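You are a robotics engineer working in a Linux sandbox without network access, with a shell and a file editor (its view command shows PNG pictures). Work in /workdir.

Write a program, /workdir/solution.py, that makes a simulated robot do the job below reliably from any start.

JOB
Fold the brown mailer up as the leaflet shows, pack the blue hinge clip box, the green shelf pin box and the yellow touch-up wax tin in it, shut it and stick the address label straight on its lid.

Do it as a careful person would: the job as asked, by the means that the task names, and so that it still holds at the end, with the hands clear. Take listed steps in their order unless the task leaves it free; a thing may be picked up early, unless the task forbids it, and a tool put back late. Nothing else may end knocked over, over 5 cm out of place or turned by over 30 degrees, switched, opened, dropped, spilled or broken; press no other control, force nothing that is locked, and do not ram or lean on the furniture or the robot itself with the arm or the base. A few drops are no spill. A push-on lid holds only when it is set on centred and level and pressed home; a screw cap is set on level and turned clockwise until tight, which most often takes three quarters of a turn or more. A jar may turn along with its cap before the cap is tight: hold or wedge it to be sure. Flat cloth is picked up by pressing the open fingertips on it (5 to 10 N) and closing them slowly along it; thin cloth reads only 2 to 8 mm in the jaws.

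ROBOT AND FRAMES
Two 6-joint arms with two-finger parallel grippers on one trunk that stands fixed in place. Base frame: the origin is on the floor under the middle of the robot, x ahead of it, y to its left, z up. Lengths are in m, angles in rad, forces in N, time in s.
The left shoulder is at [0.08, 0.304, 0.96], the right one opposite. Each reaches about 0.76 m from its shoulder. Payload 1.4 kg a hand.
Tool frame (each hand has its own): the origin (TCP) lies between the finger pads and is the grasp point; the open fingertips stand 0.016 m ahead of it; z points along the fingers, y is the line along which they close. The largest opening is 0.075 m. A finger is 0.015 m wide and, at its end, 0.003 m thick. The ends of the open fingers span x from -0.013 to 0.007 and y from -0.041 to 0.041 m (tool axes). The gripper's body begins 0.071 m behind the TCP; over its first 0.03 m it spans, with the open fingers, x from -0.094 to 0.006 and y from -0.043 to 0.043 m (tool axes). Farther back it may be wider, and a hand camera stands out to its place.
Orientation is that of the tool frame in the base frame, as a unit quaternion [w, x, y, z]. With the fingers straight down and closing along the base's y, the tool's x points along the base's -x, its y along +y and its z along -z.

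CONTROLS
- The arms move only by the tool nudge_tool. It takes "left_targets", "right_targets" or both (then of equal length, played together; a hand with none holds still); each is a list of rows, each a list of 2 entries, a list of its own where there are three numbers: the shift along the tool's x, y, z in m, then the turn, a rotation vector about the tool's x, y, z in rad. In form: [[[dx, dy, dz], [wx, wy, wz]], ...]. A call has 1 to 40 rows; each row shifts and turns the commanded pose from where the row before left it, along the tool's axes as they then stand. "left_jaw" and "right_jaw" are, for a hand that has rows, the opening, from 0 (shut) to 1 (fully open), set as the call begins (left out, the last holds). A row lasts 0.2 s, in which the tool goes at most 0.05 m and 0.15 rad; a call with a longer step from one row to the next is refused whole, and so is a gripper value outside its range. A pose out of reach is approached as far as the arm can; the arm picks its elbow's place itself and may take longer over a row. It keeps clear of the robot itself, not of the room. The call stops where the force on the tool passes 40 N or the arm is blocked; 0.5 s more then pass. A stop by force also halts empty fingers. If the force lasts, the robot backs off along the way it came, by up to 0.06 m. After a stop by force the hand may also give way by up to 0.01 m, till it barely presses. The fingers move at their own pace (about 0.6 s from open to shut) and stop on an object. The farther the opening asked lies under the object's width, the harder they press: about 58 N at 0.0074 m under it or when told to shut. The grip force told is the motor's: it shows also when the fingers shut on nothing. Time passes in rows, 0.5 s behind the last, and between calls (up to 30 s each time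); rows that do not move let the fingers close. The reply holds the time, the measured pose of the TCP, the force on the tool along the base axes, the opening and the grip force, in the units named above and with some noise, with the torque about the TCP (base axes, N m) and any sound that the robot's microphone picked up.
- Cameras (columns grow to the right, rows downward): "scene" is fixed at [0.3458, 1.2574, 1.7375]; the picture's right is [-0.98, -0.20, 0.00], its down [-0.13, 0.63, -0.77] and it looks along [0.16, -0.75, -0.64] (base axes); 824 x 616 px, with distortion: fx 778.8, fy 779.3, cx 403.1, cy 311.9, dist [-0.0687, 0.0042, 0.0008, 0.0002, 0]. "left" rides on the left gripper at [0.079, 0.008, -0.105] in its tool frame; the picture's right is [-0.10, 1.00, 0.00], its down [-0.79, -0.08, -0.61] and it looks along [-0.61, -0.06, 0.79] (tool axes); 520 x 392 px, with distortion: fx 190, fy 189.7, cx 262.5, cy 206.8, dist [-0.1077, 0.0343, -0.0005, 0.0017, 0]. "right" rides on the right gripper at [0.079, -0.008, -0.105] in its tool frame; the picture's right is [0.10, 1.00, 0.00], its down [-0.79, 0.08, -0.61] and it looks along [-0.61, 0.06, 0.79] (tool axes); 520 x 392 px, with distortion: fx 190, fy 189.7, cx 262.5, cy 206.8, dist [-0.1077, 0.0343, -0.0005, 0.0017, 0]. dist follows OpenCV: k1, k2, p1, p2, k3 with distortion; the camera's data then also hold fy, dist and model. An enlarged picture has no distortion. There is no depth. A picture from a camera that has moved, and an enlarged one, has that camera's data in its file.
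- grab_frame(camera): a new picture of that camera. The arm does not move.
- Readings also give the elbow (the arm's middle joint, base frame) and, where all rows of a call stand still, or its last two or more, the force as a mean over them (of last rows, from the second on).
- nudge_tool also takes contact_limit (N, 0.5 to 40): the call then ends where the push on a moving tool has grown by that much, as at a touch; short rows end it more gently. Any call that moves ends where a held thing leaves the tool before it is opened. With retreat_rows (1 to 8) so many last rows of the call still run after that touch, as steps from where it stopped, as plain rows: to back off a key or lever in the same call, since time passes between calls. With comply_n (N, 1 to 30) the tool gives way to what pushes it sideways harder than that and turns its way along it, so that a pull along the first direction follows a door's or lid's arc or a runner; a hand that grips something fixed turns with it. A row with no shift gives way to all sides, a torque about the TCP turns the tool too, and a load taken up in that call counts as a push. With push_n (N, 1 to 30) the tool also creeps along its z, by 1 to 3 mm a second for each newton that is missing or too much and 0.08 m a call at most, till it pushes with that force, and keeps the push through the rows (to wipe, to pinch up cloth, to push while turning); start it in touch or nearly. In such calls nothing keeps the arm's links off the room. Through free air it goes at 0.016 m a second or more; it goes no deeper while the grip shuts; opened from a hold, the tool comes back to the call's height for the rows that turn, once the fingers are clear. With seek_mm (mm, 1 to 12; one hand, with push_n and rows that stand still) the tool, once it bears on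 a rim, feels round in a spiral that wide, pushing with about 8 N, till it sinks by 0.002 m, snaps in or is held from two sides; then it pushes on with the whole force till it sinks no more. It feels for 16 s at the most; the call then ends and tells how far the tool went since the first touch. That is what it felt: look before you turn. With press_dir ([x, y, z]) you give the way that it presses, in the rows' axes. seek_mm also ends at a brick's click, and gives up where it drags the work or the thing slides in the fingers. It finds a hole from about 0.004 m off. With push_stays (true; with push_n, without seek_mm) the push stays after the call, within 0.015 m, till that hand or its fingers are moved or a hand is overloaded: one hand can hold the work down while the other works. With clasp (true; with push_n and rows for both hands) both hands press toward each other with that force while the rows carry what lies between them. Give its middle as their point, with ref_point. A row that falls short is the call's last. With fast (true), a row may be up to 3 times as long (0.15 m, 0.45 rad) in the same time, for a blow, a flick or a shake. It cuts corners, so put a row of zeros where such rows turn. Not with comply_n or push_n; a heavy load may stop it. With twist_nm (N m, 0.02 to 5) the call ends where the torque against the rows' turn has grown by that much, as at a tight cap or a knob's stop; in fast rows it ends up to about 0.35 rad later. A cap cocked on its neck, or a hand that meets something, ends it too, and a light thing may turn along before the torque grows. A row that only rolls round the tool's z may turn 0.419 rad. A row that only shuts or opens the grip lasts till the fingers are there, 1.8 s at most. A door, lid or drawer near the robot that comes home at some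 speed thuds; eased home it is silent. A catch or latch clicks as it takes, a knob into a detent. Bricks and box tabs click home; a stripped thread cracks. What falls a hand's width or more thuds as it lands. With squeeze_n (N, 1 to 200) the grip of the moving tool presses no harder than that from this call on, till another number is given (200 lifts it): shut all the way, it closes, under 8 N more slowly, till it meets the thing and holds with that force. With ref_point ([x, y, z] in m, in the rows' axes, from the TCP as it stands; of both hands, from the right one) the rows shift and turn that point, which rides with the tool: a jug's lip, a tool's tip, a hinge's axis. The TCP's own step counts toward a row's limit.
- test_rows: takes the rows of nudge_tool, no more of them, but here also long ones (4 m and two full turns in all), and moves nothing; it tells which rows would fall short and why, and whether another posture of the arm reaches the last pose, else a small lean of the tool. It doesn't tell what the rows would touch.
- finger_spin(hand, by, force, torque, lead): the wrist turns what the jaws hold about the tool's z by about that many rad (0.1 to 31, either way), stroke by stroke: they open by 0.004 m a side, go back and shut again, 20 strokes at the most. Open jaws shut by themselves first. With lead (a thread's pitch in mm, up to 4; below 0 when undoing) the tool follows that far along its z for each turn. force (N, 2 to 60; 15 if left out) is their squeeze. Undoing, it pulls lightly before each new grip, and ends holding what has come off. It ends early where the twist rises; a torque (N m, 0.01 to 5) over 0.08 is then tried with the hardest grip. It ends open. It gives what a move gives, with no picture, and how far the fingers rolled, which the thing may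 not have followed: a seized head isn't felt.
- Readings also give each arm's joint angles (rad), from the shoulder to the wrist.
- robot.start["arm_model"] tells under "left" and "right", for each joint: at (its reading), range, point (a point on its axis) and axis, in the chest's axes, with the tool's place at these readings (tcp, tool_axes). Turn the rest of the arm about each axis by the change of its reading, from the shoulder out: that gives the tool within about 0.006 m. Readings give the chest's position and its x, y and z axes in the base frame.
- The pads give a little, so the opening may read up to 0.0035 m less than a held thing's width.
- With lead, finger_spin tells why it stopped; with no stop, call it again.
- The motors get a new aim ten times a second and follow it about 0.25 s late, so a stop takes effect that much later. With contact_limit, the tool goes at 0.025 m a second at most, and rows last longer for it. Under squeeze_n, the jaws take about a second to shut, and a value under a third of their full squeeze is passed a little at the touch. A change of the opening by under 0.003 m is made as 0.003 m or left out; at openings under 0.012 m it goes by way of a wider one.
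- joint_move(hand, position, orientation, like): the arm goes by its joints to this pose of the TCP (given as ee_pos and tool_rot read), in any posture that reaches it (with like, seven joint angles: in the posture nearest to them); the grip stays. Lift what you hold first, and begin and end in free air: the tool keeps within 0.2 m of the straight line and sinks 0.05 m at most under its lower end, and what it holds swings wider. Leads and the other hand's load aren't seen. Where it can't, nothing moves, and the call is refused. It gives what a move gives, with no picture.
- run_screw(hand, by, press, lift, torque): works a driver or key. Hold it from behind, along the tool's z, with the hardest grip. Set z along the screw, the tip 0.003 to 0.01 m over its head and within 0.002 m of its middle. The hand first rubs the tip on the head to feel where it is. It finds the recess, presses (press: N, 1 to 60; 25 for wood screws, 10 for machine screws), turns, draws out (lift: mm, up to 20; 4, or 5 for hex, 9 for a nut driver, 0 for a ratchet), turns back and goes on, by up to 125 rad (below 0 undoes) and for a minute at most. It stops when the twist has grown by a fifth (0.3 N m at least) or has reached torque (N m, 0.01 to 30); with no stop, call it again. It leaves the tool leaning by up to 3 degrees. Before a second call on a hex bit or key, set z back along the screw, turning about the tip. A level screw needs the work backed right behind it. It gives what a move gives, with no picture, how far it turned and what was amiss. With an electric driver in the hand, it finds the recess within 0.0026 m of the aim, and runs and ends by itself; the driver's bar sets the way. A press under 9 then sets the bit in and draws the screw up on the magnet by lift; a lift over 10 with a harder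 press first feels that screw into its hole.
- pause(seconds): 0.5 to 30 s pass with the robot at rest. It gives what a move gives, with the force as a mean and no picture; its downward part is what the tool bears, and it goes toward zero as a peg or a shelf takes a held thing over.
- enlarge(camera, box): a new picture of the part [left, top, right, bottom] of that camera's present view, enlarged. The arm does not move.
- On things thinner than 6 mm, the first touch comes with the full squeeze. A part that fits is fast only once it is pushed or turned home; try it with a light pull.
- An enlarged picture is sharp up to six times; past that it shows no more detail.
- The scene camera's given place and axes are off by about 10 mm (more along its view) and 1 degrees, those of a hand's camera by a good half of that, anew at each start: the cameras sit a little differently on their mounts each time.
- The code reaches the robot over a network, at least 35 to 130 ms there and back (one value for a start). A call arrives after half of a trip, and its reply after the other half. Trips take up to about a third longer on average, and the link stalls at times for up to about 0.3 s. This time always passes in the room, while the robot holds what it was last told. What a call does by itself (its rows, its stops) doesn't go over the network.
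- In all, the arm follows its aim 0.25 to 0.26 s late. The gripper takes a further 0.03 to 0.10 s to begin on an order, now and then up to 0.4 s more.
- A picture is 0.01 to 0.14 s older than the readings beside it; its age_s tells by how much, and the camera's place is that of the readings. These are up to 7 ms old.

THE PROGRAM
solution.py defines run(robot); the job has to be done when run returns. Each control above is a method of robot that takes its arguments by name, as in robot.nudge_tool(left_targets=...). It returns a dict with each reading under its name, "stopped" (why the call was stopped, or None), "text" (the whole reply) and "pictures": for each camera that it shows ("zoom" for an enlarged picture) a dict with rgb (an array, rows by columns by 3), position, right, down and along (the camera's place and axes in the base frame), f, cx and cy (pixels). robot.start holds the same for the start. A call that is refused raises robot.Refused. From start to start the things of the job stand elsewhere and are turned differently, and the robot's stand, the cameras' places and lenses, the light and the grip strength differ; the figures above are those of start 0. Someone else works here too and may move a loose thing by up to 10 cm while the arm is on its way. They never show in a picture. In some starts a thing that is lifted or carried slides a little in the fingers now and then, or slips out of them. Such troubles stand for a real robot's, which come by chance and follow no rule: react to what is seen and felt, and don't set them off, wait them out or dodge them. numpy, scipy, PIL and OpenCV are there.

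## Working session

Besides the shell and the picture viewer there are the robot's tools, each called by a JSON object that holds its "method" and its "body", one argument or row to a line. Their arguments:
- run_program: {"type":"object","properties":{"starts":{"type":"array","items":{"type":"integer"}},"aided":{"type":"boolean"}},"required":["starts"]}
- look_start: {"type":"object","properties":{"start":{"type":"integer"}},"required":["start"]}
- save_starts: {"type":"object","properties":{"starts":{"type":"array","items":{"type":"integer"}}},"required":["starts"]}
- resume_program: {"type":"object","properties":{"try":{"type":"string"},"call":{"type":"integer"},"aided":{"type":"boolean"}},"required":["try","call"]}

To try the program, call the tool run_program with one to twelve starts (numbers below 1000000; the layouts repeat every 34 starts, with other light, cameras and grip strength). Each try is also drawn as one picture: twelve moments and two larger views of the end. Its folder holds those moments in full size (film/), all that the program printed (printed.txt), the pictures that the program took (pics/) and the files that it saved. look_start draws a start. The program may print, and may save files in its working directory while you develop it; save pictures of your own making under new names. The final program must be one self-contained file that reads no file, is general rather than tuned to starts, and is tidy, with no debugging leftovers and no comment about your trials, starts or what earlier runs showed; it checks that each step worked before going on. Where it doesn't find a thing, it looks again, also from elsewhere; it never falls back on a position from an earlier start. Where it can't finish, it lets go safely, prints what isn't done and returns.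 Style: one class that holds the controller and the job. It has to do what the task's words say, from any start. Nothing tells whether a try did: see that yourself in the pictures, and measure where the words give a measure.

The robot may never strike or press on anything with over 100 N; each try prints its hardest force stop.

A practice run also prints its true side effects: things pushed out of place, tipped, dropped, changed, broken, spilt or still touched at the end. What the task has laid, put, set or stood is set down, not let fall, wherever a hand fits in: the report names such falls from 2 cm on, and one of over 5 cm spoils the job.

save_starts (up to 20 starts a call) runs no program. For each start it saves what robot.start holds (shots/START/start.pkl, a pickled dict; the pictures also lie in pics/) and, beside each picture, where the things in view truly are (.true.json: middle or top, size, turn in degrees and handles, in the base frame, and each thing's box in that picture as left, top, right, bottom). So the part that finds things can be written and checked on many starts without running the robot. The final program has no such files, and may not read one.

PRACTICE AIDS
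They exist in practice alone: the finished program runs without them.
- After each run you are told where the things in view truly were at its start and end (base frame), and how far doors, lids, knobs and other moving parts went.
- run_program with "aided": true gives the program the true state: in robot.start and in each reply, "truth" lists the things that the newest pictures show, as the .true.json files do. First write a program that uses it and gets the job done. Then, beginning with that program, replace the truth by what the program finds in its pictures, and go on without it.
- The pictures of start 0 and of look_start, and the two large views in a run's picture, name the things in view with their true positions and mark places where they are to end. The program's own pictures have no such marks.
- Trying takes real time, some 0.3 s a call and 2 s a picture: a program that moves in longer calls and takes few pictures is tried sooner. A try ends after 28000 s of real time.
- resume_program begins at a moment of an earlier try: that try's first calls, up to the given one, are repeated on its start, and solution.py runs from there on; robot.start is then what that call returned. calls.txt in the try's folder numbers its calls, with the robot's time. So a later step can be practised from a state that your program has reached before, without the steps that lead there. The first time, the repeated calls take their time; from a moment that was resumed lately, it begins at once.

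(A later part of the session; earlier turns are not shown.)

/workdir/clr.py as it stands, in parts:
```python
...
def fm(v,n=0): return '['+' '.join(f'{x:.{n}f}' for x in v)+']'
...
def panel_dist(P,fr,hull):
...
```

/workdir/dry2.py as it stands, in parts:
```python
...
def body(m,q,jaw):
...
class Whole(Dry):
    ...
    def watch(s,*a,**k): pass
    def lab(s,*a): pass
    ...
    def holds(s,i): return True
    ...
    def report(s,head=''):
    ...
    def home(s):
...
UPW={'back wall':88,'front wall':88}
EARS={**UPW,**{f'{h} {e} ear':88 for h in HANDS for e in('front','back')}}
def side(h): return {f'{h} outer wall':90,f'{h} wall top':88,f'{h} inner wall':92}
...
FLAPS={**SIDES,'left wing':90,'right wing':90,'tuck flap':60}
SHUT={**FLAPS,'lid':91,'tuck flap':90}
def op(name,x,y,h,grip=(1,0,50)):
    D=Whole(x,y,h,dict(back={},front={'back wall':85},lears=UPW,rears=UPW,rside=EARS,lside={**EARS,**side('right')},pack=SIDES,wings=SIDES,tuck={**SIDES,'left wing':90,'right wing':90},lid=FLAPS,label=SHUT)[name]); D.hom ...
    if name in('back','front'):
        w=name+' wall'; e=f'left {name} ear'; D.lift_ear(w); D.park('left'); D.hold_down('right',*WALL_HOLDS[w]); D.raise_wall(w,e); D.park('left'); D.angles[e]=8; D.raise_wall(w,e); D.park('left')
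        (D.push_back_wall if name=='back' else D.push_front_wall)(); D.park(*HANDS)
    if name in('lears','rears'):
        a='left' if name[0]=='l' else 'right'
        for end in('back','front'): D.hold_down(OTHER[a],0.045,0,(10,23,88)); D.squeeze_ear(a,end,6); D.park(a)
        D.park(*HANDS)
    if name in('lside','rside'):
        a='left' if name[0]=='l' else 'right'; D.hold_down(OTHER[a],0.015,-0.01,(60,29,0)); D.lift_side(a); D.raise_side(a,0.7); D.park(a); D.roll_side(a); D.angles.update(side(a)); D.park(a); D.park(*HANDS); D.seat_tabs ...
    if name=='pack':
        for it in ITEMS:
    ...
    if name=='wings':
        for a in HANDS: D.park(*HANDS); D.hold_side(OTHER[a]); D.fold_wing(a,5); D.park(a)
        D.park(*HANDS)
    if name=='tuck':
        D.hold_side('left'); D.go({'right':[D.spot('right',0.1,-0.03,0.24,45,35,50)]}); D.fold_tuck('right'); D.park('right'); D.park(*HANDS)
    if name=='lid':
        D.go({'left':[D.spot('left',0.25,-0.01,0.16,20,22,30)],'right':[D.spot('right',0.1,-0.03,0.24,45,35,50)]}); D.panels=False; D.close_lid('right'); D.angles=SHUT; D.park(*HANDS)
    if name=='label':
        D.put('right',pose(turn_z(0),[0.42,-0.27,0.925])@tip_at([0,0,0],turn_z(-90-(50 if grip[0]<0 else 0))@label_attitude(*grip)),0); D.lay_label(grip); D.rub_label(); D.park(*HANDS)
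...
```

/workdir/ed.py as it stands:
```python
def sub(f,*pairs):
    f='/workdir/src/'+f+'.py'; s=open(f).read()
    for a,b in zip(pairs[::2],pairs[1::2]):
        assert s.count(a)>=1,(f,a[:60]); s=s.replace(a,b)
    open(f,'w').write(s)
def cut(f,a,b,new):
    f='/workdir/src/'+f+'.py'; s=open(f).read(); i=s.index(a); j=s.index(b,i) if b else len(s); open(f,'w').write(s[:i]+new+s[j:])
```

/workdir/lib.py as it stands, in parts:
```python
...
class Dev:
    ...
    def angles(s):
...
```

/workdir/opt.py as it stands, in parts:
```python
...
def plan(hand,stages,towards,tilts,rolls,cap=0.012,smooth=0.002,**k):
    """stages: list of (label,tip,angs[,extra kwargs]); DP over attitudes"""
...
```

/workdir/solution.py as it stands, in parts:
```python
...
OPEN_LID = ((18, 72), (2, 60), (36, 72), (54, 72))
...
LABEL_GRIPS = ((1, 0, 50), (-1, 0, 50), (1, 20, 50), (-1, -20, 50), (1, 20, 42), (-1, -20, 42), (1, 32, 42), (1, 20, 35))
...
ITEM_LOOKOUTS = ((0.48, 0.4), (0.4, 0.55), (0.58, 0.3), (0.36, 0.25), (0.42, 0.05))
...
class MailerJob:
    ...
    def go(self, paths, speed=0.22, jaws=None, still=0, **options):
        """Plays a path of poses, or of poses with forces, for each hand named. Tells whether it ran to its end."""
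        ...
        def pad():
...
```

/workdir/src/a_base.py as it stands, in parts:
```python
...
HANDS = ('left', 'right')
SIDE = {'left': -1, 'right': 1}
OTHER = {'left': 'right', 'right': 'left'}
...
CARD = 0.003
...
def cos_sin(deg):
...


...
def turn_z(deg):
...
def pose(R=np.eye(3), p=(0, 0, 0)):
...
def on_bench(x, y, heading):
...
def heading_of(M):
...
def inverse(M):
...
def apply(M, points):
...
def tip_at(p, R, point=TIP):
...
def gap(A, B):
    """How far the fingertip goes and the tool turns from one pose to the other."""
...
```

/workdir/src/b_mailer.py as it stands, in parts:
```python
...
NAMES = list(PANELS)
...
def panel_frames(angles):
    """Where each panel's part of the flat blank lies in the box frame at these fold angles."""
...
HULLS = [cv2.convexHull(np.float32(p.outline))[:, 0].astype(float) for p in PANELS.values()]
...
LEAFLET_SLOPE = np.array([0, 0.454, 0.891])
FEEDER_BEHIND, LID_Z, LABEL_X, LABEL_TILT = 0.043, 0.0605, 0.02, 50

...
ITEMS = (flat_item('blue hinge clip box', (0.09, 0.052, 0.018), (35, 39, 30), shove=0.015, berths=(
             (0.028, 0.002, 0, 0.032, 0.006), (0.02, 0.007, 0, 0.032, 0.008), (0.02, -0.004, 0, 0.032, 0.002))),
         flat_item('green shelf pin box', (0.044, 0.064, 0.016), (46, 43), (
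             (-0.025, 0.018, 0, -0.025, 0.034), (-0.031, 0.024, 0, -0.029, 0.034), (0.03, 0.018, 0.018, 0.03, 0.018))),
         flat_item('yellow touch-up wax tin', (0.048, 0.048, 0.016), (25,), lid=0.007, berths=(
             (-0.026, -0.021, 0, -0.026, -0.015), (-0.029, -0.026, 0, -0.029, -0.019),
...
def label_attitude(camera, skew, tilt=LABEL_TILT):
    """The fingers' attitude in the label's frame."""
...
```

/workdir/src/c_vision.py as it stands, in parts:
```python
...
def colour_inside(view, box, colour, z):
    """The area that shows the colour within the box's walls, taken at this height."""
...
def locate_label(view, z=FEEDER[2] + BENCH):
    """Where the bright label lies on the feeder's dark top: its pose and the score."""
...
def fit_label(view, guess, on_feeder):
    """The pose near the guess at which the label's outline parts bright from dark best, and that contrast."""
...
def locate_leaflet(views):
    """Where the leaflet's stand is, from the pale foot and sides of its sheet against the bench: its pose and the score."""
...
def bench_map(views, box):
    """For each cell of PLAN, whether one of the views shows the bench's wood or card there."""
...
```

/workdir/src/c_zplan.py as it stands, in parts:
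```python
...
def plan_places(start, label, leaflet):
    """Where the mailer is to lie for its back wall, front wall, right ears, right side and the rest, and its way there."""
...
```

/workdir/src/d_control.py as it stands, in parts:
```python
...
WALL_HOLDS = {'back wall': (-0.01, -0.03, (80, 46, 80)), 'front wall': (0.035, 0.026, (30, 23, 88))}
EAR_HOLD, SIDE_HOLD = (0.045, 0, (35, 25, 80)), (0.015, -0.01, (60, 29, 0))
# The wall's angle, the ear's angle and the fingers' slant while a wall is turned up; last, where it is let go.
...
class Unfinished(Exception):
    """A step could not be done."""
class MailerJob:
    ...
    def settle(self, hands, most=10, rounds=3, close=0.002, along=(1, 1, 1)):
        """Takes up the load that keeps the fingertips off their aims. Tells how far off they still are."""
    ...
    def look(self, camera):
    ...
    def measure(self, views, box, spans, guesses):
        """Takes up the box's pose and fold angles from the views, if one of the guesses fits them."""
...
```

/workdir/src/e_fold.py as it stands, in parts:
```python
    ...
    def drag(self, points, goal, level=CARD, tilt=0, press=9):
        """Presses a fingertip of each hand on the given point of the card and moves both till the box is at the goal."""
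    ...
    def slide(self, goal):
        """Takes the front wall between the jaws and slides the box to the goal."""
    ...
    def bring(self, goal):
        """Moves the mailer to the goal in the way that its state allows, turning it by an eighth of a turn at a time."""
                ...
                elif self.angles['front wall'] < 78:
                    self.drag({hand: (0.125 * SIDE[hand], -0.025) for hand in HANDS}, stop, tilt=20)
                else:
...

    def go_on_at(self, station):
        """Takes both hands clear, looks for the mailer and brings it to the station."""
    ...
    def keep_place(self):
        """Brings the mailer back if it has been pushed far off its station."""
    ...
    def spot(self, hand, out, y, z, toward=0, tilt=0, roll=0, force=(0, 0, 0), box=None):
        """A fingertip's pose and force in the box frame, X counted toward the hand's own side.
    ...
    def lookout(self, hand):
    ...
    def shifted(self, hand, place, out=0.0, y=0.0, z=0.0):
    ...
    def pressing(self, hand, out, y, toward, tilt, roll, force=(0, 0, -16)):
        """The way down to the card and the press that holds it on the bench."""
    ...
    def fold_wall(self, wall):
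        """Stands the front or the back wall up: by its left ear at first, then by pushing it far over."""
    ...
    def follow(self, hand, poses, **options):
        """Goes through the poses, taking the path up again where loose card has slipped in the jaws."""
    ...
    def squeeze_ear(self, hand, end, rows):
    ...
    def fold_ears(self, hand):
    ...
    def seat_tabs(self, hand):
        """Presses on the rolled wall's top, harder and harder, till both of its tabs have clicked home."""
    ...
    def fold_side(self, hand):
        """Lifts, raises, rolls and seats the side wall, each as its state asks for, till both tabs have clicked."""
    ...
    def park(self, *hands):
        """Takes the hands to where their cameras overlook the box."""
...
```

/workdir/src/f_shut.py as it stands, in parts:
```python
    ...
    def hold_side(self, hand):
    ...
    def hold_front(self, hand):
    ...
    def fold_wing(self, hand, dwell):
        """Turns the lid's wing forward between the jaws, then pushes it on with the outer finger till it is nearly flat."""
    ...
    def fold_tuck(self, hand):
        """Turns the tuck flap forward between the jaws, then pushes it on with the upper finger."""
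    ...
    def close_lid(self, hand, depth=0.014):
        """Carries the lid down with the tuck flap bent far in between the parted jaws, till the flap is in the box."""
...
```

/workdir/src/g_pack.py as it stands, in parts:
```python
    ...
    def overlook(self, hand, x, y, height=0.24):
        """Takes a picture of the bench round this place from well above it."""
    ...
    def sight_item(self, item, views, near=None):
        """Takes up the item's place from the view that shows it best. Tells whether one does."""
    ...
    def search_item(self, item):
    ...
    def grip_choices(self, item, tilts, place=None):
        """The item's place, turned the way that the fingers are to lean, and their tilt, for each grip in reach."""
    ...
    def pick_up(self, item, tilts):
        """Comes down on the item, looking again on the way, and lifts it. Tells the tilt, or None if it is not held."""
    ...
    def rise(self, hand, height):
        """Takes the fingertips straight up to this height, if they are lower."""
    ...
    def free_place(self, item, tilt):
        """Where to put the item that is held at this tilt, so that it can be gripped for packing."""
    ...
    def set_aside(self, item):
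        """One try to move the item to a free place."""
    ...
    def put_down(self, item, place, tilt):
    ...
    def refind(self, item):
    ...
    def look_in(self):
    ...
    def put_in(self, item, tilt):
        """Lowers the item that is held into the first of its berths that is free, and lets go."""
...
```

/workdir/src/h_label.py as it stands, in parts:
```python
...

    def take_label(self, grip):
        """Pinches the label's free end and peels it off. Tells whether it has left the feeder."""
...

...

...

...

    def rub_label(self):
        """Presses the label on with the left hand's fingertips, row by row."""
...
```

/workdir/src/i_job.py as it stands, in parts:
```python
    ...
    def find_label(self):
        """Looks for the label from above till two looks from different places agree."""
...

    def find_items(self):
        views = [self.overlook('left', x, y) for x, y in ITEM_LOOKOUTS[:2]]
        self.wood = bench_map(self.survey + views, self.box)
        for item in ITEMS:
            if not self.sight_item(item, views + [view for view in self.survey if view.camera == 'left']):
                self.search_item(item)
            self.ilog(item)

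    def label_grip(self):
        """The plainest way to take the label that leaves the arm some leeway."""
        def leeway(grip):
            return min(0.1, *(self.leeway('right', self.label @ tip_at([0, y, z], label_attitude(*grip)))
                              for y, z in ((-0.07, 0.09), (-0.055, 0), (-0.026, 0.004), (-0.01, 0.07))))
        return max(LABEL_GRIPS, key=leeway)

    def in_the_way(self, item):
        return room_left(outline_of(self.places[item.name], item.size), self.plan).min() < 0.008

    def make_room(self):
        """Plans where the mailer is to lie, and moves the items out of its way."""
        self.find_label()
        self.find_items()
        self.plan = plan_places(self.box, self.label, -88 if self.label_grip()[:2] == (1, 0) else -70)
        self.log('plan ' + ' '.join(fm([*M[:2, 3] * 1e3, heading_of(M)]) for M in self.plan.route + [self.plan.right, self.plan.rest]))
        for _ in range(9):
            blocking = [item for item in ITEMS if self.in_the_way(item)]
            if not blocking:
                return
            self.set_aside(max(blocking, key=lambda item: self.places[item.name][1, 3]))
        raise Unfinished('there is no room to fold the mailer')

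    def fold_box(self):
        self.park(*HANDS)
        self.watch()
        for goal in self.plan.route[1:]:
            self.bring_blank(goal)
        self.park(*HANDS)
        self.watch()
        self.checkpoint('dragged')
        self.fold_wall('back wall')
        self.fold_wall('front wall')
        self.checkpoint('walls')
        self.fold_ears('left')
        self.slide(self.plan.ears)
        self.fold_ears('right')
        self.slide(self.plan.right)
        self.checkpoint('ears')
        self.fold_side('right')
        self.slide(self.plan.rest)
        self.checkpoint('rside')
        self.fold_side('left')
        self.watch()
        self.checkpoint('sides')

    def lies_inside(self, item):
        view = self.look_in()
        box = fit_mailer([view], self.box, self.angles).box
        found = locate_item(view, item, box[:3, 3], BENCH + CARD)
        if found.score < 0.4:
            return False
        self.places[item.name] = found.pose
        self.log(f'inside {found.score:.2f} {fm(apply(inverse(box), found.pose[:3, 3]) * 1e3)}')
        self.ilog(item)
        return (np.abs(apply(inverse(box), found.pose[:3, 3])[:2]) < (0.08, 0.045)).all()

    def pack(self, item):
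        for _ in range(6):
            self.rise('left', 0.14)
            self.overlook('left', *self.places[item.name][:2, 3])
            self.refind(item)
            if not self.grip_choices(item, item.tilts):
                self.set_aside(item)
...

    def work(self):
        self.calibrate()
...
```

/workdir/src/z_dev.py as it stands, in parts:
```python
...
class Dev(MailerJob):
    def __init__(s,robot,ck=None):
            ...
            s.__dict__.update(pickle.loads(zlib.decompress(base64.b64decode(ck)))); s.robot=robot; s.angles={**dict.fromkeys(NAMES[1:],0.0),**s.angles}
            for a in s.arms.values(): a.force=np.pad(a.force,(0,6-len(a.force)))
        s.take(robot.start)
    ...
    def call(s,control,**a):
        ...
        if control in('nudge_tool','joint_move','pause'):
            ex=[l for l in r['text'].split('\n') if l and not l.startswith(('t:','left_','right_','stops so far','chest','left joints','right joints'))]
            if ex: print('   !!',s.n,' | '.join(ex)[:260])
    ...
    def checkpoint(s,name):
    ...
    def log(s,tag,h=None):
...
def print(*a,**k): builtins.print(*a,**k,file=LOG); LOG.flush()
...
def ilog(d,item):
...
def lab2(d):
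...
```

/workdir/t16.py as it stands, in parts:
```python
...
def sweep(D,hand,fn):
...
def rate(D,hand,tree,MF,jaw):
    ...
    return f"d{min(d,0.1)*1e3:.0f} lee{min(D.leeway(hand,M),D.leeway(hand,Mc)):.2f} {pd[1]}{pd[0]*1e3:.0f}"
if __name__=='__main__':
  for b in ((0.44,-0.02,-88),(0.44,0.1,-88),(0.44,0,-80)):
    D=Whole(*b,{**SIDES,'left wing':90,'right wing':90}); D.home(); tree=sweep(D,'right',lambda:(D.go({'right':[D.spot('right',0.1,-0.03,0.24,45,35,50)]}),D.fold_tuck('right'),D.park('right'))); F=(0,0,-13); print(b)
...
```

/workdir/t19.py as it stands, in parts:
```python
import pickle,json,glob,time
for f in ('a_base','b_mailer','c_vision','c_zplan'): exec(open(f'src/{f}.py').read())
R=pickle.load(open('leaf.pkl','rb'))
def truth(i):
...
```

View /tmp/m.png

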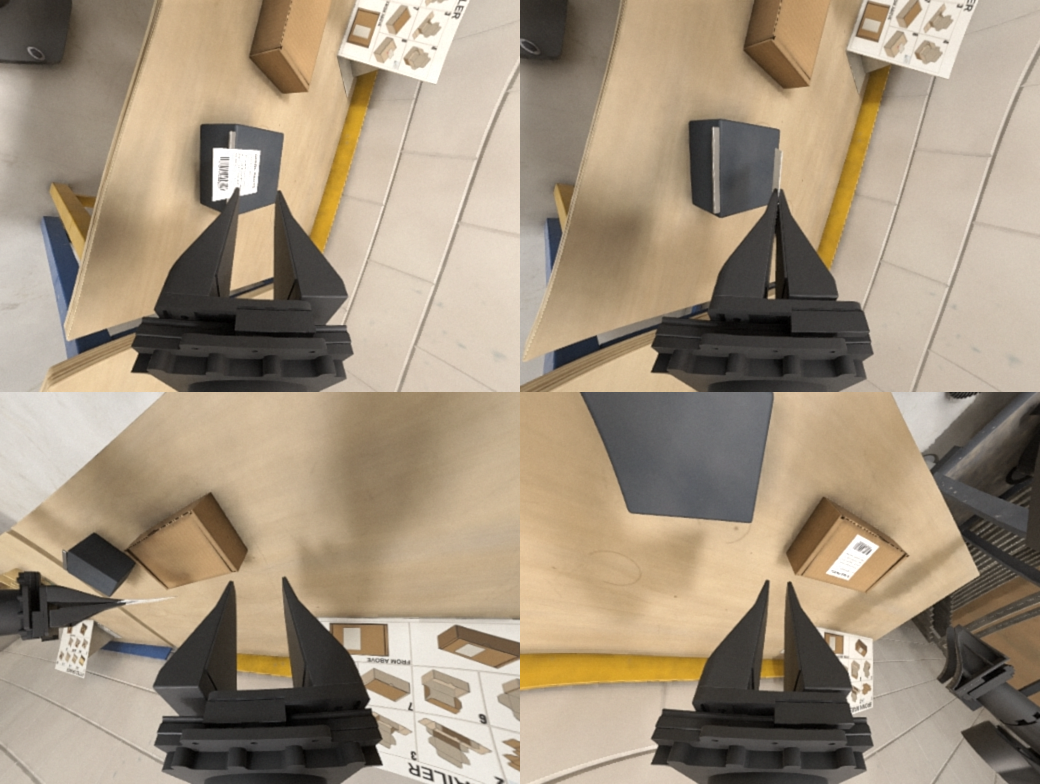

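```bash
cd /workdir && grep -h -o "shut -\?0.00[0-9]* [lr]\|shut -\?0.0 [lr]" runs/*/log.txt | sort | uniq -c; grep -h -B3 "label 0.0" runs/*/log.txt | grep shut | cut -c1-40; head -c 1500 runs/079_start3/calls.txt; grep -c . runs/079_start3/calls.txt; sed -n 585,592p runs/079_start3/calls.txt | cut -c1-400
```

```text
      5 shut 0.0 l
      5 shut 0.0 r
      2 shut 0.0003 r
      2 shut 0.0004 r
      1 shut 0.0016 l
      1 shut 0.0022 l
      2 shut 0.0022 r
      1 shut 0.0024 l
      2 shut 0.0024 r
      1 shut 0.0025 l
      2 shut 0.0025 r
      1 shut 0.0038 r
      1 shut 0.0039 r
      1 shut 0.0041 l
      1 shut 0.0044 l
      1 shut 0.0044 r
      1 shut 0.0045 r
      1 shut 0.0046 l
      1 shut 0.0046 r
      1 shut 0.0047 l
      2 shut 0.0048 l
      2 shut 0.0048 r
      1 shut 0.005 r
      2 shut 0.0051 r
      1 shut 0.0052 l
      2 shut 0.0052 r
      1 shut 0.0054 r
      1 shut 0.0056 l
      2 shut 0.0058 r
      2 shut 0.0059 r
      1 shut 0.006 l
      1 shut 0.0061 l
      1 shut 0.0063 l
      1 shut 0.0064 l
      1 shut 0.0069 l
      1 shut 0.0069 r
      1 shut 0.0071 l
      1 shut 0.0073 r
      1 shut 0.0074 l
      1 shut 0.0075 l
      1 shut 0.0075 r
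      2 shut 0.0078 l
      3 shut 0.008 l
      1 shut 0.0081 l
      1 shut 0.0081 r
      1 shut 0.0082 r
      1 shut 0.0083 l
      1 shut 0.0083 r
      2 shut 0.0084 r
      1 shut 0.0085 r
      1 shut 0.0086 r
      1 shut 0.0089 r
      1 shut 0.009 r
      1 shut 0.0092 r
587 shut 0.0004 r tip[300 -112 84] err[1
1 3.4 s joint_move
2 4.1 s joint_move
3 6.0 s nudge_tool
4 6.0 s grab_frame
5 6.2 s grab_frame
6 9.4 s nudge_tool
7 9.5 s grab_frame
8 9.6 s grab_frame
9 12.2 s nudge_tool
10 12.3 s grab_frame
11 12.4 s grab_frame
12 15.7 s nudge_tool
13 15.7 s grab_frame
14 15.9 s grab_frame
15 19.1 s nudge_tool
16 19.1 s grab_frame
17 19.2 s grab_frame
18 22.4 s nudge_tool
19 22.4 s grab_frame
20 22.6 s grab_frame
21 25.9 s nudge_tool
22 25.9 s grab_frame
23 26.1 s grab_frame
24 29.4 s nudge_tool
25 29.4 s grab_frame
26 31.7 s nudge_tool
27 31.7 s grab_frame
28 33.5 s nudge_tool
29 33.5 s grab_frame
30 37.4 s nudge_tool
31 37.5 s grab_frame
32 39.0 s nudge_tool
33 39.0 s grab_frame
34 40.3 s nudge_tool
35 41.5 s nudge_tool
36 42.4 s nudge_tool
37 43.4 s nudge_tool
38 47.1 s nudge_tool
39 48.1 s nudge_tool
40 49.9 s nudge_tool
41 51.2 s nudge_tool
42 52.8 s nudge_tool
43 53.9 s nudge_tool
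44 54.0 s grab_frame
45 54.9 s nudge_tool
46 59.0 s nudge_tool
47 59.1 s grab_frame
48 60.5 s nudge_tool
49 60.6 s grab_frame
50 61.8 s nudge_tool
51 62.8 s nudge_tool
52 64.0 s nudge_tool
53 66.9 s nudge_tool
54 67.9 s nudge_tool
55 71.9 s nudge_tool
56 73.2 s nudge_tool
57 74.8 s nudge_tool
58 75.9 s nudge_tool
59 76.0 s grab_frame
60 79.4 s nudge_tool
61 79.5 s grab_frame
62 79.5 s grab_frame
63 82.5 s nudge_tool
64 85.3 s nudge_tool
65 86.3 s nudge_tool
66 87.3 s nudge_tool
67 89.4 s nudge_tool
68 89.5 s grab_frame
69 89.6 s grab_frame
70 91.5 s nudge_tool
71 94.2 s nudge_tool
72 95.2 s nudge_tool
73 96616
585 1006.5 s nudge_tool
586 1007.9 s nudge_tool
587 1010.8 s nudge_tool
588 1013.0 s nudge_tool
589 1015.8 s nudge_tool
590 1015.8 s grab_frame
591 1015.9 s grab_frame
592 1019.4 s nudge_tool
```

```bash
cd /workdir && python3 - <<'E'
from ed import *
cut('h_label',"    def take_label(","    def rub_label(",'''    def label_grip(self):
        """The plainest way to take the label that leaves the arm some leeway."""
        def leeway(grip):
            return min(0.1, *(self.leeway('right', self.label @ tip_at([0, y, z], label_attitude(*grip)))
                              for y, z in ((-0.07, 0.09), (-0.055, 0), (-0.026, 0.004), (-0.01, 0.07))))
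        return max(LABEL_GRIPS, key=leeway)

    def labelling_place(self, grip):
        """Where the shut box is to lie so that the hand can lay the label on it with this grip."""
        def leeway(box):
            return min(0.12, *(self.leeway('right', box @ laying(grip, *u)) for u in ((LABEL_DROOP, 0.068, 0.06), (8,), (8, 0.105, 0.03))))
        return max((on_bench(*self.plan.rest[:2, 3], heading) for heading in (-88, -79, -70, -62)), key=leeway)

    def take_label(self, grip):
        """Pinches the label's free end and peels it off. Tells whether it was on the feeder and has left it."""
        hand = 'right'

        def at(y, z):
            return self.label @ tip_at([0, y, z], label_attitude(*grip))
        self.overlook(hand, *self.label[:2, 3], 0.22)
        self.go({hand: [at(-0.07, 0.09)]}, jaws={hand: 0.35}, still=2)
        found = fit_label(self.look(hand), self.label, True)
        self.log(f'label {found.score:.2f} {fm(apply(inverse(self.label), found.pose[:3, 3]) * 1e3)} {heading_of(inverse(self.label) @ found.pose):.0f}')
        if found.score < 0.2 or np.greater(gap(found.pose, self.label), (0.02, 0.2)).any():
            return False
        self.label = found.pose
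        self.lab2()
        self.go({hand: [at(-0.058, 0.03), at(-0.055, 0)]}, speed=0.1, still=1)
        self.settle([hand], 3)
        self.go({hand: [(at(-0.026, 0.004), self.arms[hand].force)]}, speed=0.05, still=1)
        self.log('around', hand)
        self.go({}, jaws={hand: 0}, still=6, squeeze_n=20)
        self.log(f'shut {self.reading[hand + "_gripper_width"]}', hand)
        for path in (((-0.027, 0.02), (-0.015, 0.045)), ((-0.01, 0.07), (-0.03, 0.11))):
            self.follow(hand, [at(*point) for point in path], speed=0.04, still=1)
        view = self.look(hand)
        self.log(f'left {fit_label(view, self.label, True).score:.2f} {locate_label(view).score:.2f} {self.reading[hand + "_gripper_width"]}')
        if fit_label(view, self.label, True).score < 0.2 and locate_label(view).score < 0.3:
            return True
        self.go({}, jaws={hand: 0.35}, still=2, squeeze_n=200)
        return False

    def lay_label(self, grip):
        """Sets the label's far end on the lid, lowers the rest, and lets go while the left hand holds it down."""
        def at(*place):
            return self.box @ laying(grip, *place)

        def finger(z, push=0, out=0.0):
            return self.spot('left', out - LABEL_X, 0.026, LID_Z + z, *LABEL_HOLD, (0, 0, -push))
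        self.watch(cameras=['left'])
        self.go({'right': [at(LABEL_DROOP, 0.068, 0.06)]}, speed=0.12, still=1)
        self.watch(cameras=['left'])
        self.go({'right': [at(LABEL_DROOP, 0.068, 0.015)]}, speed=0.12, still=1)
        self.settle(['right'], 2, 2, 0.0015)
        self.lab('above')
        self.go({'right': [at(LABEL_DROOP, 0.068, -0.002)]}, speed=0.03, still=1)
        self.lab('touch')
        self.follow('right', [at(slope) for slope in np.linspace(LABEL_DROOP, 8, 5)[1:]], speed=0.03, still=1)
        self.lab('laid')
        self.go({'left': [finger(0.06, out=0.04), finger(0.015, out=0.005)]}, jaws={'left': 0})
        self.go({'left': [finger(0.002), finger(0.002, 8)]}, speed=0.04, still=2)
        self.lab('held')
        self.go({}, jaws={'right': 0.16}, still=2, squeeze_n=200)
        self.lab('open')
        self.follow('right', [self.shifted('right', at(8), 0, -0.02, 0.002), self.shifted('right', at(8), 0, -0.04, 0.03)], speed=0.03, still=1)
        self.lab('off')
        self.go({'left': [finger(0.002), finger(0.015), finger(0.06, out=0.08)]}, speed=0.08)
        self.go({'right': [self.shifted('right', at(8), 0.05, -0.03, 0.1), self.lookout('right')]})

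''')
sub('b_mailer',"FEEDER_BEHIND, LID_Z, LABEL_X, LABEL_TILT = 0.043, 0.0605, 0.02, 50","FEEDER_BEHIND, LID_Z, LABEL_X, LABEL_TILT, LABEL_DROOP = 0.043, 0.0605, 0.02, 50, 46")
open('src/b_mailer.py','a').write('''def laying(grip, slope, reach=0.066, up=0.0):
    """The hand's pose in the box frame while the label slopes down from the jaws to its far end's place on the lid."""
    c, s = cos_sin(slope)
    return tip_at([LABEL_X, 0.04 - reach * c, LID_Z + reach * s + up], label_attitude(*grip[:2]))


''')
sub('d_control',"EAR_HOLD, SIDE_HOLD = (0.045, 0, (35, 25, 80)), (0.015, -0.01, (60, 29, 0))","EAR_HOLD, SIDE_HOLD, LABEL_HOLD = (0.045, 0, (35, 25, 80)), (0.015, -0.01, (60, 29, 0)), (-20, 45, 90)")
cut('i_job',"    def label_grip(","    def in_the_way(","")
sub('i_job',"""        self.wood = bench_map(self.survey + views, self.box)
        for item in ITEMS:
            if not self.sight_item(item, views + [view for view in self.survey if view.camera == 'left']):
                self.search_item(item)
            self.ilog(item)
""","""        self.wood = bench_map(self.survey + views, self.box)
        views += [view for view in self.survey if view.camera == 'left']
        for item in ITEMS:
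            if not self.sight_item(item, views):
                self.search_item(item)
            self.ilog(item)
        found = locate_leaflet(views[:2] + views[-2:])
        if found.score < 0.4:
            found = locate_leaflet([self.overlook('left', x, y, 0.28) for x, y in ITEM_LOOKOUTS[2:]])
        self.leaflet = found.pose
        self.log(f'leaflet {found.score:.2f} {fm(found.pose[:2, 3] * 1e3)} {heading_of(found.pose):.0f}')
""","    def find_items(self):\n","    def find_items(self):\n        \"\"\"Looks over the left of the bench for the items, for free wood and for the leaflet.\"\"\"\n",
"plan_places(self.box, self.label, -88 if self.label_grip()[:2] == (1, 0) else -70)","plan_places(self.box, self.label, self.leaflet)",
"self.plan.route + [self.plan.right,","self.plan.route + [self.plan.walls, self.plan.right,")
cut('i_job',"    def fold_box(","    def work(",'''    def fold_box(self):
        self.go_on_at(self.plan.route[1])
        for station in self.plan.route[2:]:
            self.bring(station)
        self.park(*HANDS)
        self.watch()
        self.checkpoint('dragged')
        self.fold_wall('back wall')
        if self.plan.back is not self.plan.walls:
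            self.go_on_at(self.plan.walls)
        self.fold_wall('front wall')
        self.checkpoint('walls')
        self.fold_ears('left')
        self.go_on_at(self.plan.ears)
        self.fold_ears('right')
        self.go_on_at(self.plan.right)
        self.checkpoint('ears')
        self.fold_side('right')
        self.go_on_at(self.plan.rest)
        self.checkpoint('rside')
        self.fold_side('left')
        self.watch()
        self.checkpoint('sides')

    def lies_inside(self, item):
        view = self.look_in()
        self.measure([view], self.box, None, [()])
        share = colour_inside(view, self.box, item.colour, CARD + item.size[2]) / np.prod(item.size[:2])
        self.log(f'inside {share:.2f}')
        self.ilog(item)
        return share > 0.25

    def pack(self, item):
        for _ in range(6):
            self.rise('left', 0.14)
            self.keep_place()
            self.overlook('left', *self.places[item.name][:2, 3])
            self.refind(item)
            if (np.abs(apply(inverse(self.box), self.places[item.name][:3, 3])[:2]) < (0.09, 0.055)).all():
                break
            if not self.grip_choices(item, item.tilts):
                self.set_aside(item)
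            elif (tilt := self.pick_up(item, item.tilts)) is not None:
                self.put_in(item, tilt)
                if self.holds(item) and self.carrying:
                    self.put_down(item, self.free_place(item, tilt), tilt)
                    continue
                self.carrying = False
                if self.lies_inside(item):
                    break
        else:
            raise Unfinished(f'the {item.name} is not packed')
        self.places[item.name] = self.box

    def fold_wings(self):
        self.park(*HANDS)
        self.watch({'left wing': (-40, 120), 'right wing': (-40, 120), 'lid': (-3, 25)})
        for hand in HANDS:
            name = f'{hand} wing'
            for dwell in (6, 8, 12, 16, 20):
                if self.angles[name] > 84:
                    break
                if self.arms[hand].holding:
                    self.park(hand)
                    self.watch()
                self.keep_place()
                self.hold_side(OTHER[hand])
                self.fold_wing(hand, dwell)
                self.park(hand)
                self.watch({name: (-40, 130), 'lid': (-3, 25)}, [hand])
            else:
                raise Unfinished(f'the {name} does not stay in')
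        self.park(*HANDS)
        self.watch()

    def bend_tuck(self):
        for _ in range(4):
            if self.angles['tuck flap'] > 48:
                return self.park(*HANDS)
            self.keep_place()
            self.hold_front('left')
            self.go({'right': [self.spot('right', 0.1, -0.03, 0.24, 45, 35, 50)]})
            self.fold_tuck('right')
            self.park('right')
            self.watch({'tuck flap': (0, 100), 'lid': (-3, 25)}, ['right'])
        raise Unfinished('the tuck flap does not stay in')

    def shut_box(self):
        self.fold_wings()
        self.checkpoint('wings')
        self.bend_tuck()
        self.checkpoint('flaps')
        self.watch({'lid': (-3, 25)})
        for _ in range(5):
            self.keep_place()
            self.go({'left': [self.spot('left', 0.25, -0.01, 0.16, 20, 22, 30)],
                     'right': [self.spot('right', 0.1, -0.03, 0.24, 45, 35, 50)]})
            self.close_lid('right')
            self.park(*HANDS)
            still_open = any(colour_inside(view, self.box, colour, LID_Z) > 4.5e-4
                             for view in map(self.look, HANDS) for colour in ('blue', 'green'))
            states = OPEN_LID if still_open else ((91, 90), (72, 100), *OPEN_LID[2:])
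            self.watch(guesses=[{'lid': lid, 'tuck flap': tuck} for lid, tuck in states])
            if self.angles['lid'] > 86:
                self.angles.update({'lid': 91, 'tuck flap': 90})
                return
        raise Unfinished('the lid is not shut')

    def label_box(self):
        for attempt in range(4):
            if attempt:
                self.find_label()
            grip = self.label_grip()
            self.log(f'grip {grip} {heading_of(self.labelling_place(grip)):.0f}')
            self.station = self.labelling_place(grip)
            if np.greater(gap(self.box, self.station), (0.025, 0.08)).any():
                self.go_on_at(self.station)
            if self.take_label(grip):
                break
        else:
            raise Unfinished('the label does not come off the feeder')
        self.checkpoint('held')
        self.lay_label(grip)
        self.rub_label()
        self.park(*HANDS)
        self.watch()
        wanted = self.box @ pose(p=[LABEL_X, 0, LID_Z])
        found = max((fit_label(self.look(hand), wanted, False) for hand in HANDS), key=lambda fit: fit.score)
        self.lab(f'end {found.score:.2f} {fm(apply(inverse(wanted), found.pose[:3, 3]) * 1e3)} {heading_of(inverse(wanted) @ found.pose):.0f}')
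        if found.score < 0.08 or np.greater(gap(found.pose, wanted), (0.015, 0.14)).any():
            raise Unfinished('the label does not lie straight on the lid')

''')
sub('z_dev',"'stops so far','chest'","'stops so far','hardest press','chest'","for a in s.arms.values(): a.force=np.pad(a.force,(0,6-len(a.force)))",
"for a in s.arms.values(): a.holding=getattr(a,'holding',a.force[2]<-10)\n            if 'station' not in s.__dict__: s.station=s.box; s.leaflet=on_bench(1.5,0,-90)")
E
tail -12 src/b_mailer.py | cat -A | tail -8 | cut -c1-80; sed -i "s/D.hold_down(OTHER\[a\],0.045,0,(10,23,88))/D.hold_down(OTHER[a],*EAR_HOLD)/; s/D.hold_side('left'); D.go/D.hold_front('left'); D.go/" dry2.py
python3 - <<'E'
s=open('/workdir/dry2.py').read()
s=s.replace("label=SHUT)[name]","label=SHUT,drag={'back wall':85},turn=SHUT,slide=FLAPS,seat={**EARS,**side('right')})[name]").replace("    if name=='label':","""    if name=='drag': D.drag({hand: (0.125 * SIDE[hand], -0.025) for hand in HANDS}, on_bench(0.415,y+0.02,-87), tilt=20); D.park(*HANDS)
    if name=='turn': D.drag({hand: (0.075 * SIDE[hand], 0) for hand in HANDS}, on_bench(x,y,-65), LID_Z); D.park(*HANDS)
    if name=='slide': D.slide(on_bench(0.44,-0.02,-88)); D.park(*HANDS)
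    if name=='seat': D.seat_tabs('right'); D.park('right')
    if name=='label':""")
open('/workdir/dry2.py','w').write(s)
E
head -5 clr.py | cut -c1-200; time python3 dry2.py drag,.395,-.04,-70 drag,.395,.1,-70 turn,.44,-.02,-88 turn,.44,.12,-88 tuck,.44,-.02,-88 tuck,.44,.1,-88 lears,.415,.03,-85 rears,.42,.1,-87 seat,.42,.1,-87 slide,.46,0.03,-80
```

```text
    return axes(lean(90, tilt), [camera, 0, 0]) @ rexp([0, np.radians(skew * cam
$
def laying(grip, slope, reach=0.066, up=0.0):$
    """The hand's pose in the box frame while the label slopes down from the jaw
    c, s = cos_sin(slope)$
    return tip_at([LABEL_X, 0.04 - reach * c, LID_Z + reach * s + up], label_att
$
$
# offline clearance / reach checker
import glob,pickle,types
for _f in sorted(glob.glob('/workdir/src/[a-x]_*.py')): pass
exec(''.join(open(f).read() for f in sorted(glob.glob('/workdir/src/[a-x]_*.py'))))
np.set_printoptions(precision=3,suppress=True,linewidth=200)
drag,.395,-.04,-70
   drag: lpalm-lw=-1 lpalm-lid=-1 lwri-tf=-1 lmotor-lw=3
drag,.395,.1,-70
   drag: lpalm-lw=-1 lpalm-lid=-1 lwri-tf=-1 lmotor-lw=3
turn,.44,-.02,-88
turn,.44,.12,-88
tuck,.44,-.02,-88
tuck,.44,.1,-88
lears,.415,.03,-85
   hold_down<op: rpalm-fw=1
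   squeeze_flap: lpalm-lw=2
   unpress<leave: rpalm-fw=1
rears,.42,.1,-87
   hold_down<op: lpalm-fw=1
   squeeze_flap: rpalm-rw=2
   unpress<leave: lpalm-fw=1
seat,.42,.1,-87
slide,.46,0.03,-80
real	0m17.377s
user	0m17.335s
sys	0m0.132s
```

```bash
cd /workdir && cat > t20.py <<'E'
exec(open('t16.py').read().split("if __name__=='__main__':\n  for b")[0])
D=Whole(0.395,-0.04,-70,{'back wall':88}); D.home(); D.drag({hand: (0.125 * SIDE[hand], -0.025) for hand in HANDS}, on_bench(0.394,-0.04,-70), tilt=20); D.report()
for a,b in (('left',(0.415,0.03,-85)),('right',(0.42,0.1,-87))):
    D=Whole(*b,UPW); D.home(); o=OTHER[a]; tree=sweep(D,a,lambda:(D.squeeze_ear(a,'back',6),D.park(a),D.squeeze_ear(a,'front',6),D.park(a)))
    for out,y,att in ((0.045,0,(10,23,88)),(0.045,0,(35,25,80)),(0.045,0,(25,25,85)),(0.045,0.005,(28,25,85)),(0.045,0.008,(35,25,80)),(0.045,0,(22,28,88)),(0.045,-0.008,(15,28,88)),(0.045,0,(18,35,88))):
        print(a,out,y,att,rate(D,o,tree,D.pressing(o,out,y,*att)[-1],0))
for grip in LABEL_GRIPS:
    D=Whole(0.44,-0.02,-88,SHUT); D.plan=SimpleNamespace(rest=D.box); D.box=D.labelling_place(grip); D.home(); at=lambda *u:D.box@laying(grip,*u)
    D.put('right',at(8),0.16); tree=sweep(D,'right',lambda:(D.go({'right':[at(8),D.shifted('right', at(8), 0, -0.02, 0.002), D.shifted('right', at(8), 0, -0.04, 0.03)]})))
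    print(grip,round(heading_of(D.box)),'%.2f'%min(D.leeway('right',at(*u)) for u in ((46,.068,.06),(8,),(8,.105,.03))),' | '.join(rate(D,'left',tree,D.spot('left',-LABEL_X,0.026,LID_Z+0.002,*att,(0,0,-8)),0)[:12] for att in ((0,33,90),(-20,45,90),(-15,40,90),(-25,50,110),(0,50,90))))
E
python3 t20.py
```

```text
   drag: lBODYcam=-13
left 0.045 0 (10, 23, 88) d77 lee0.94 palm-fw11
left 0.045 0 (35, 25, 80) d70 lee1.09 palm-fw1
left 0.045 0 (25, 25, 85) d74 lee1.07 palm-fw3
left 0.045 0.005 (28, 25, 85) d73 lee1.07 palm-fw4
left 0.045 0.008 (35, 25, 80) d71 lee1.08 palm-fw3
left 0.045 0 (22, 28, 88) d80 lee1.01 palm-fw1
left 0.045 -0.008 (15, 28, 88) d83 lee1.01 palm-fw2
left 0.045 0 (18, 35, 88) d93 lee0.98 palm-fw-1
right 0.045 0 (10, 23, 88) d70 lee0.87 wri-tf-1
right 0.045 0 (35, 25, 80) d66 lee0.76 palm-fw1
right 0.045 0 (25, 25, 85) d71 lee0.81 wri-tf-0
right 0.045 0.005 (28, 25, 85) d70 lee0.81 wri-tf-1
right 0.045 0.008 (35, 25, 80) d68 lee0.80 wri-tf1
right 0.045 0 (22, 28, 88) d76 lee0.77 wri-tf2
right 0.045 -0.008 (15, 28, 88) d79 lee0.79 wri-tf-1
right 0.045 0 (18, 35, 88) d89 lee0.71 palm-fw-1
(1, 0, 50) -88 0.76 d6 lee0.55 c | d42 lee0.16  | d30 lee0.31  | d35 lee0.16  | d6 lee0.74 c
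(-1, 0, 50) -70 0.23 d15 lee0.73  | d43 lee0.63  | d34 lee0.66  | d36 lee0.67  | d21 lee0.95 
(1, 20, 50) -88 0.54 d1 lee0.55 c | d26 lee0.16  | d16 lee0.31  | d28 lee0.16  | d0 lee0.74 c
(-1, -20, 50) -79 0.21 d15 lee0.65  | d44 lee0.43  | d34 lee0.50  | d37 lee0.47  | d24 lee0.84 
(1, 20, 42) -88 0.54 d1 lee0.55 c | d26 lee0.16  | d16 lee0.31  | d28 lee0.16  | d0 lee0.74 c
(-1, -20, 42) -79 0.21 d15 lee0.65  | d44 lee0.43  | d34 lee0.50  | d37 lee0.47  | d24 lee0.84 
(1, 32, 42) -88 0.26 d0 lee0.55 c | d13 lee0.16  | d3 lee0.31 c | d18 lee0.16  | d1 lee0.74 c
(1, 20, 35) -88 0.54 d1 lee0.55 c | d26 lee0.16  | d16 lee0.31  | d28 lee0.16  | d0 lee0.74 c
```

```bash
cd /workdir && cat > t20.py <<'E'
exec(open('t16.py').read().split("if __name__=='__main__':\n  for b")[0])
def pd(D,hand,MF):
    M,F=MF; a=D.arms[hand]; D.put(hand,M,0); B=body(a.model,a.q,0); fr=panel_frames(D.angles)
    return min((panel_dist(apply(inverse(D.box),P),fr[n],h),k+'-'+SH(n)) for k,P in B.items() if k!='fin' for n,h in zip(NAMES,HULLS) if n in('front wall','lid','tuck flap','back wall','left wing','right wing'))
Ds=[(Whole(0.415,0.03,-85,UPW),'right'),(Whole(0.42,0.1,-87,UPW),'left'),(Whole(0.42,0.18,-84,UPW),'left')]
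R=[]
for y in (-0.01,-0.005,0,0.006):
  for toward in (10,25,40,60):
    for tilt in (10,15,20,25):
      for roll in (70,88,105):
        r=[pd(D,o,D.pressing(o,0.045,y,toward,tilt,roll)[-1]) for D,o in Ds]; R.append((min(r)[0],y,toward,tilt,roll,[f'{b}{a*1e3:.0f}' for a,b in r]))
for r in sorted(R)[::-1][:10]: print(r[1:])
for tilt in (10,14,17):
  for y in (-0.025,-0.035):
    D=Whole(0.395,-0.04,-70,{'back wall':88}); D.home(); D.drag({hand: (0.125 * SIDE[hand], y) for hand in HANDS}, on_bench(0.394,-0.04,-70), tilt=tilt); D.report(f'{tilt} {y}')
E
python3 t20.py
```

```text
(-0.01, 60, 10, 105, ['palm-fw10', 'palm-fw10', 'palm-fw10'])
(-0.005, 60, 10, 105, ['palm-fw9', 'palm-fw11', 'wri-tf10'])
(-0.01, 40, 10, 105, ['palm-fw11', 'wri-tf10', 'wri-tf8'])
(-0.01, 25, 15, 105, ['palm-fw8', 'palm-fw8', 'palm-fw8'])
(-0.01, 60, 15, 88, ['palm-fw8', 'palm-fw8', 'palm-fw8'])
(-0.01, 60, 15, 105, ['palm-fw7', 'palm-fw7', 'palm-fw7'])
(-0.005, 60, 15, 88, ['palm-fw7', 'palm-fw7', 'palm-fw7'])
(-0.01, 60, 20, 70, ['palm-fw7', 'palm-fw7', 'palm-fw7'])
(0, 40, 15, 105, ['palm-fw7', 'palm-fw10', 'wri-tf9'])
(-0.01, 40, 15, 88, ['palm-fw9', 'wri-tf9', 'wri-tf6'])
  10 -0.025 drag: lwri-tf=2 lpalm-lid=4 lpalm-lw=4 rpalm-lid=4 rpalm-rw=4
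  10 -0.035 drag: lBODYcam=3
  14 -0.025 drag: lBODYcam=1
  14 -0.035 drag: lBODYcam=-8
  17 -0.025 drag: lBODYcam=-6
  17 -0.035 drag: lBODYcam=-15
```

```bash
cd /workdir && python3 - <<'E'
from ed import *
sub('d_control',"(0.045, 0, (35, 25, 80))","(0.045, -0.006, (55, 14, 95))")
sub('e_fold',"(0.125 * SIDE[hand], -0.025) for hand in HANDS}, stop, tilt=20)","(0.125 * SIDE[hand], -0.028) for hand in HANDS}, stop, tilt=12)")
E
python3 dry2.py lears,.415,.03,-85 lears,.415,.14,-77 lears,.415,-.02,-88 rears,.42,.1,-87 rears,.42,.2,-82 rears,.42,-.02,-90 label,.44,-.02,-88,1,0,50 label,.44,-.02,-70,-1,0,50 label,.44,.1,-88,1,20,50 wings,.44,-.02,-88 lside,.44,-.02,-88 rside,.42,.1,-87; cat e1.py
```

```text
lears,.415,.03,-85
   squeeze_flap: lpalm-lw=2
lears,.415,.14,-77
   squeeze_flap: lpalm-lw=2
lears,.415,-.02,-88
   squeeze_flap: lpalm-lw=2
rears,.42,.1,-87
   squeeze_flap: rpalm-rw=2
rears,.42,.2,-82
   squeeze_flap: rlim2=0 rIK=-3 rlim5=1 rpalm-rw=2
rears,.42,-.02,-90
   squeeze_flap: rpalm-rw=2
label,.44,-.02,-88,1,0,50
label,.44,-.02,-70,-1,0,50
   lay_label: rIK=-54 rlim5=1
label,.44,.1,-88,1,20,50
   lay_label: rIK=-4 rlim2=1
wings,.44,-.02,-88
lside,.44,-.02,-88
   roll_side: Lfin/Rpalm=18 Lpalm/Rpalm=21 lpalm-lfe=-1
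   park<op: lpalm-tf=4
rside,.42,.1,-87
   roll_side: Lpalm/Rfin=20 Lpalm/Rpalm=21 rpalm-rfe=-1
def run(robot):
    d=make(robot); attempt(d,d.work)
```

```bash
cd /workdir && cat > t21.py <<'E'
exec(open('dry2.py').read().split("if __name__=='__main__' and")[0])
import t19,sys
from multiprocessing import Pool
def one(s):
    T=t19.truth(s); b=T['brown mailer']; l=T['address label']; L=on_bench(*t19.R[s]); B=on_bench(*b['centre'][:2],b['yaw']); lab=pose(turn_z(l['yaw']),l['centre'])
    p=plan_places(B,lab,L); D=Whole(*p.rest[:2,3],-88,SHUT); D.plan=p; D.label=lab; D.leaf=L; D.feeder=lab@pose(p=[0,FEEDER_BEHIND,-0.075]); D.panels=False
    g=D.label_grip(); D.box=D.labelling_place(g); D.home()
    n=[0]
    def fl(*a): n[0]+=1; return SimpleNamespace(score=0.5 if n[0]==1 else 0,pose=lab)
    globals()['fit_label']=fl; globals()['locate_label']=lambda v:SimpleNamespace(score=0)
    D.take_label(g); D.lay_label(g); D.rub_label(); D.park(*HANDS)
    return f"{s} {g} y{p.rest[1,3]:.2f} h{heading_of(D.box):.0f} "+' ; '.join(t+' '+' '.join(f'{k}={v*1e3:.0f}' for k,v in w.items() if 'fin-feeder' not in k) for t,w in D.W.items() if any('fin-feeder' not in k for k in w))
with Pool(2) as P:
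    for o in P.imap(one,list(map(int,sys.argv[1:])) or range(34)): print(o,flush=True)
E
time python3 t21.py
```

```text
0 (-1, 0, 50) y0.07 h-62 
1 (1, 20, 42) y-0.02 h-88 
2 (-1, 0, 50) y0.05 h-62 
3 (-1, -20, 50) y-0.02 h-79 
4 (1, 0, 50) y-0.02 h-88 
5 (1, 0, 50) y-0.02 h-88 
6 (1, 0, 50) y-0.01 h-88 
7 (-1, 0, 50) y0.04 h-62 
8 (-1, 0, 50) y-0.02 h-70 
9 (1, 0, 50) y0.10 h-88 
10 (1, 20, 50) y0.01 h-88 
11 (1, 0, 50) y0.02 h-88 
12 (-1, 0, 50) y-0.02 h-70 
13 (-1, 0, 50) y-0.02 h-70 overlook rlim3=1
14 (1, 0, 50) y0.00 h-88 
15 (1, 20, 50) y-0.02 h-88 
16 (-1, -20, 50) y-0.02 h-79 
17 (1, 20, 42) y-0.01 h-88 
18 (-1, 0, 50) y0.05 h-62 
19 (1, 20, 35) y0.04 h-88 
20 (1, 0, 50) y0.00 h-88 
21 (-1, 0, 50) y-0.02 h-70 
22 (1, 0, 50) y0.04 h-88 
23 (1, 0, 50) y0.01 h-88 
24 (1, 0, 50) y-0.02 h-88 
25 (1, 0, 50) y-0.02 h-88 
26 (1, 0, 50) y-0.02 h-88 
27 (-1, 0, 50) y-0.02 h-70 
28 (-1, 0, 50) y-0.02 h-70 
29 (-1, 0, 50) y-0.02 h-70 
30 (1, 20, 50) y-0.02 h-88 
31 (-1, 0, 50) y0.02 h-70 
32 (1, 0, 50) y-0.02 h-88 
33 (1, 0, 50) y0.10 h-88 
real	1m54.292s
user	3m39.068s
sys	0m1.425s
```

```bash
cd /workdir && ./mk e1.py && python3 -m pyflakes solution.py 2>/dev/null | head
```

```text
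(no output)
```

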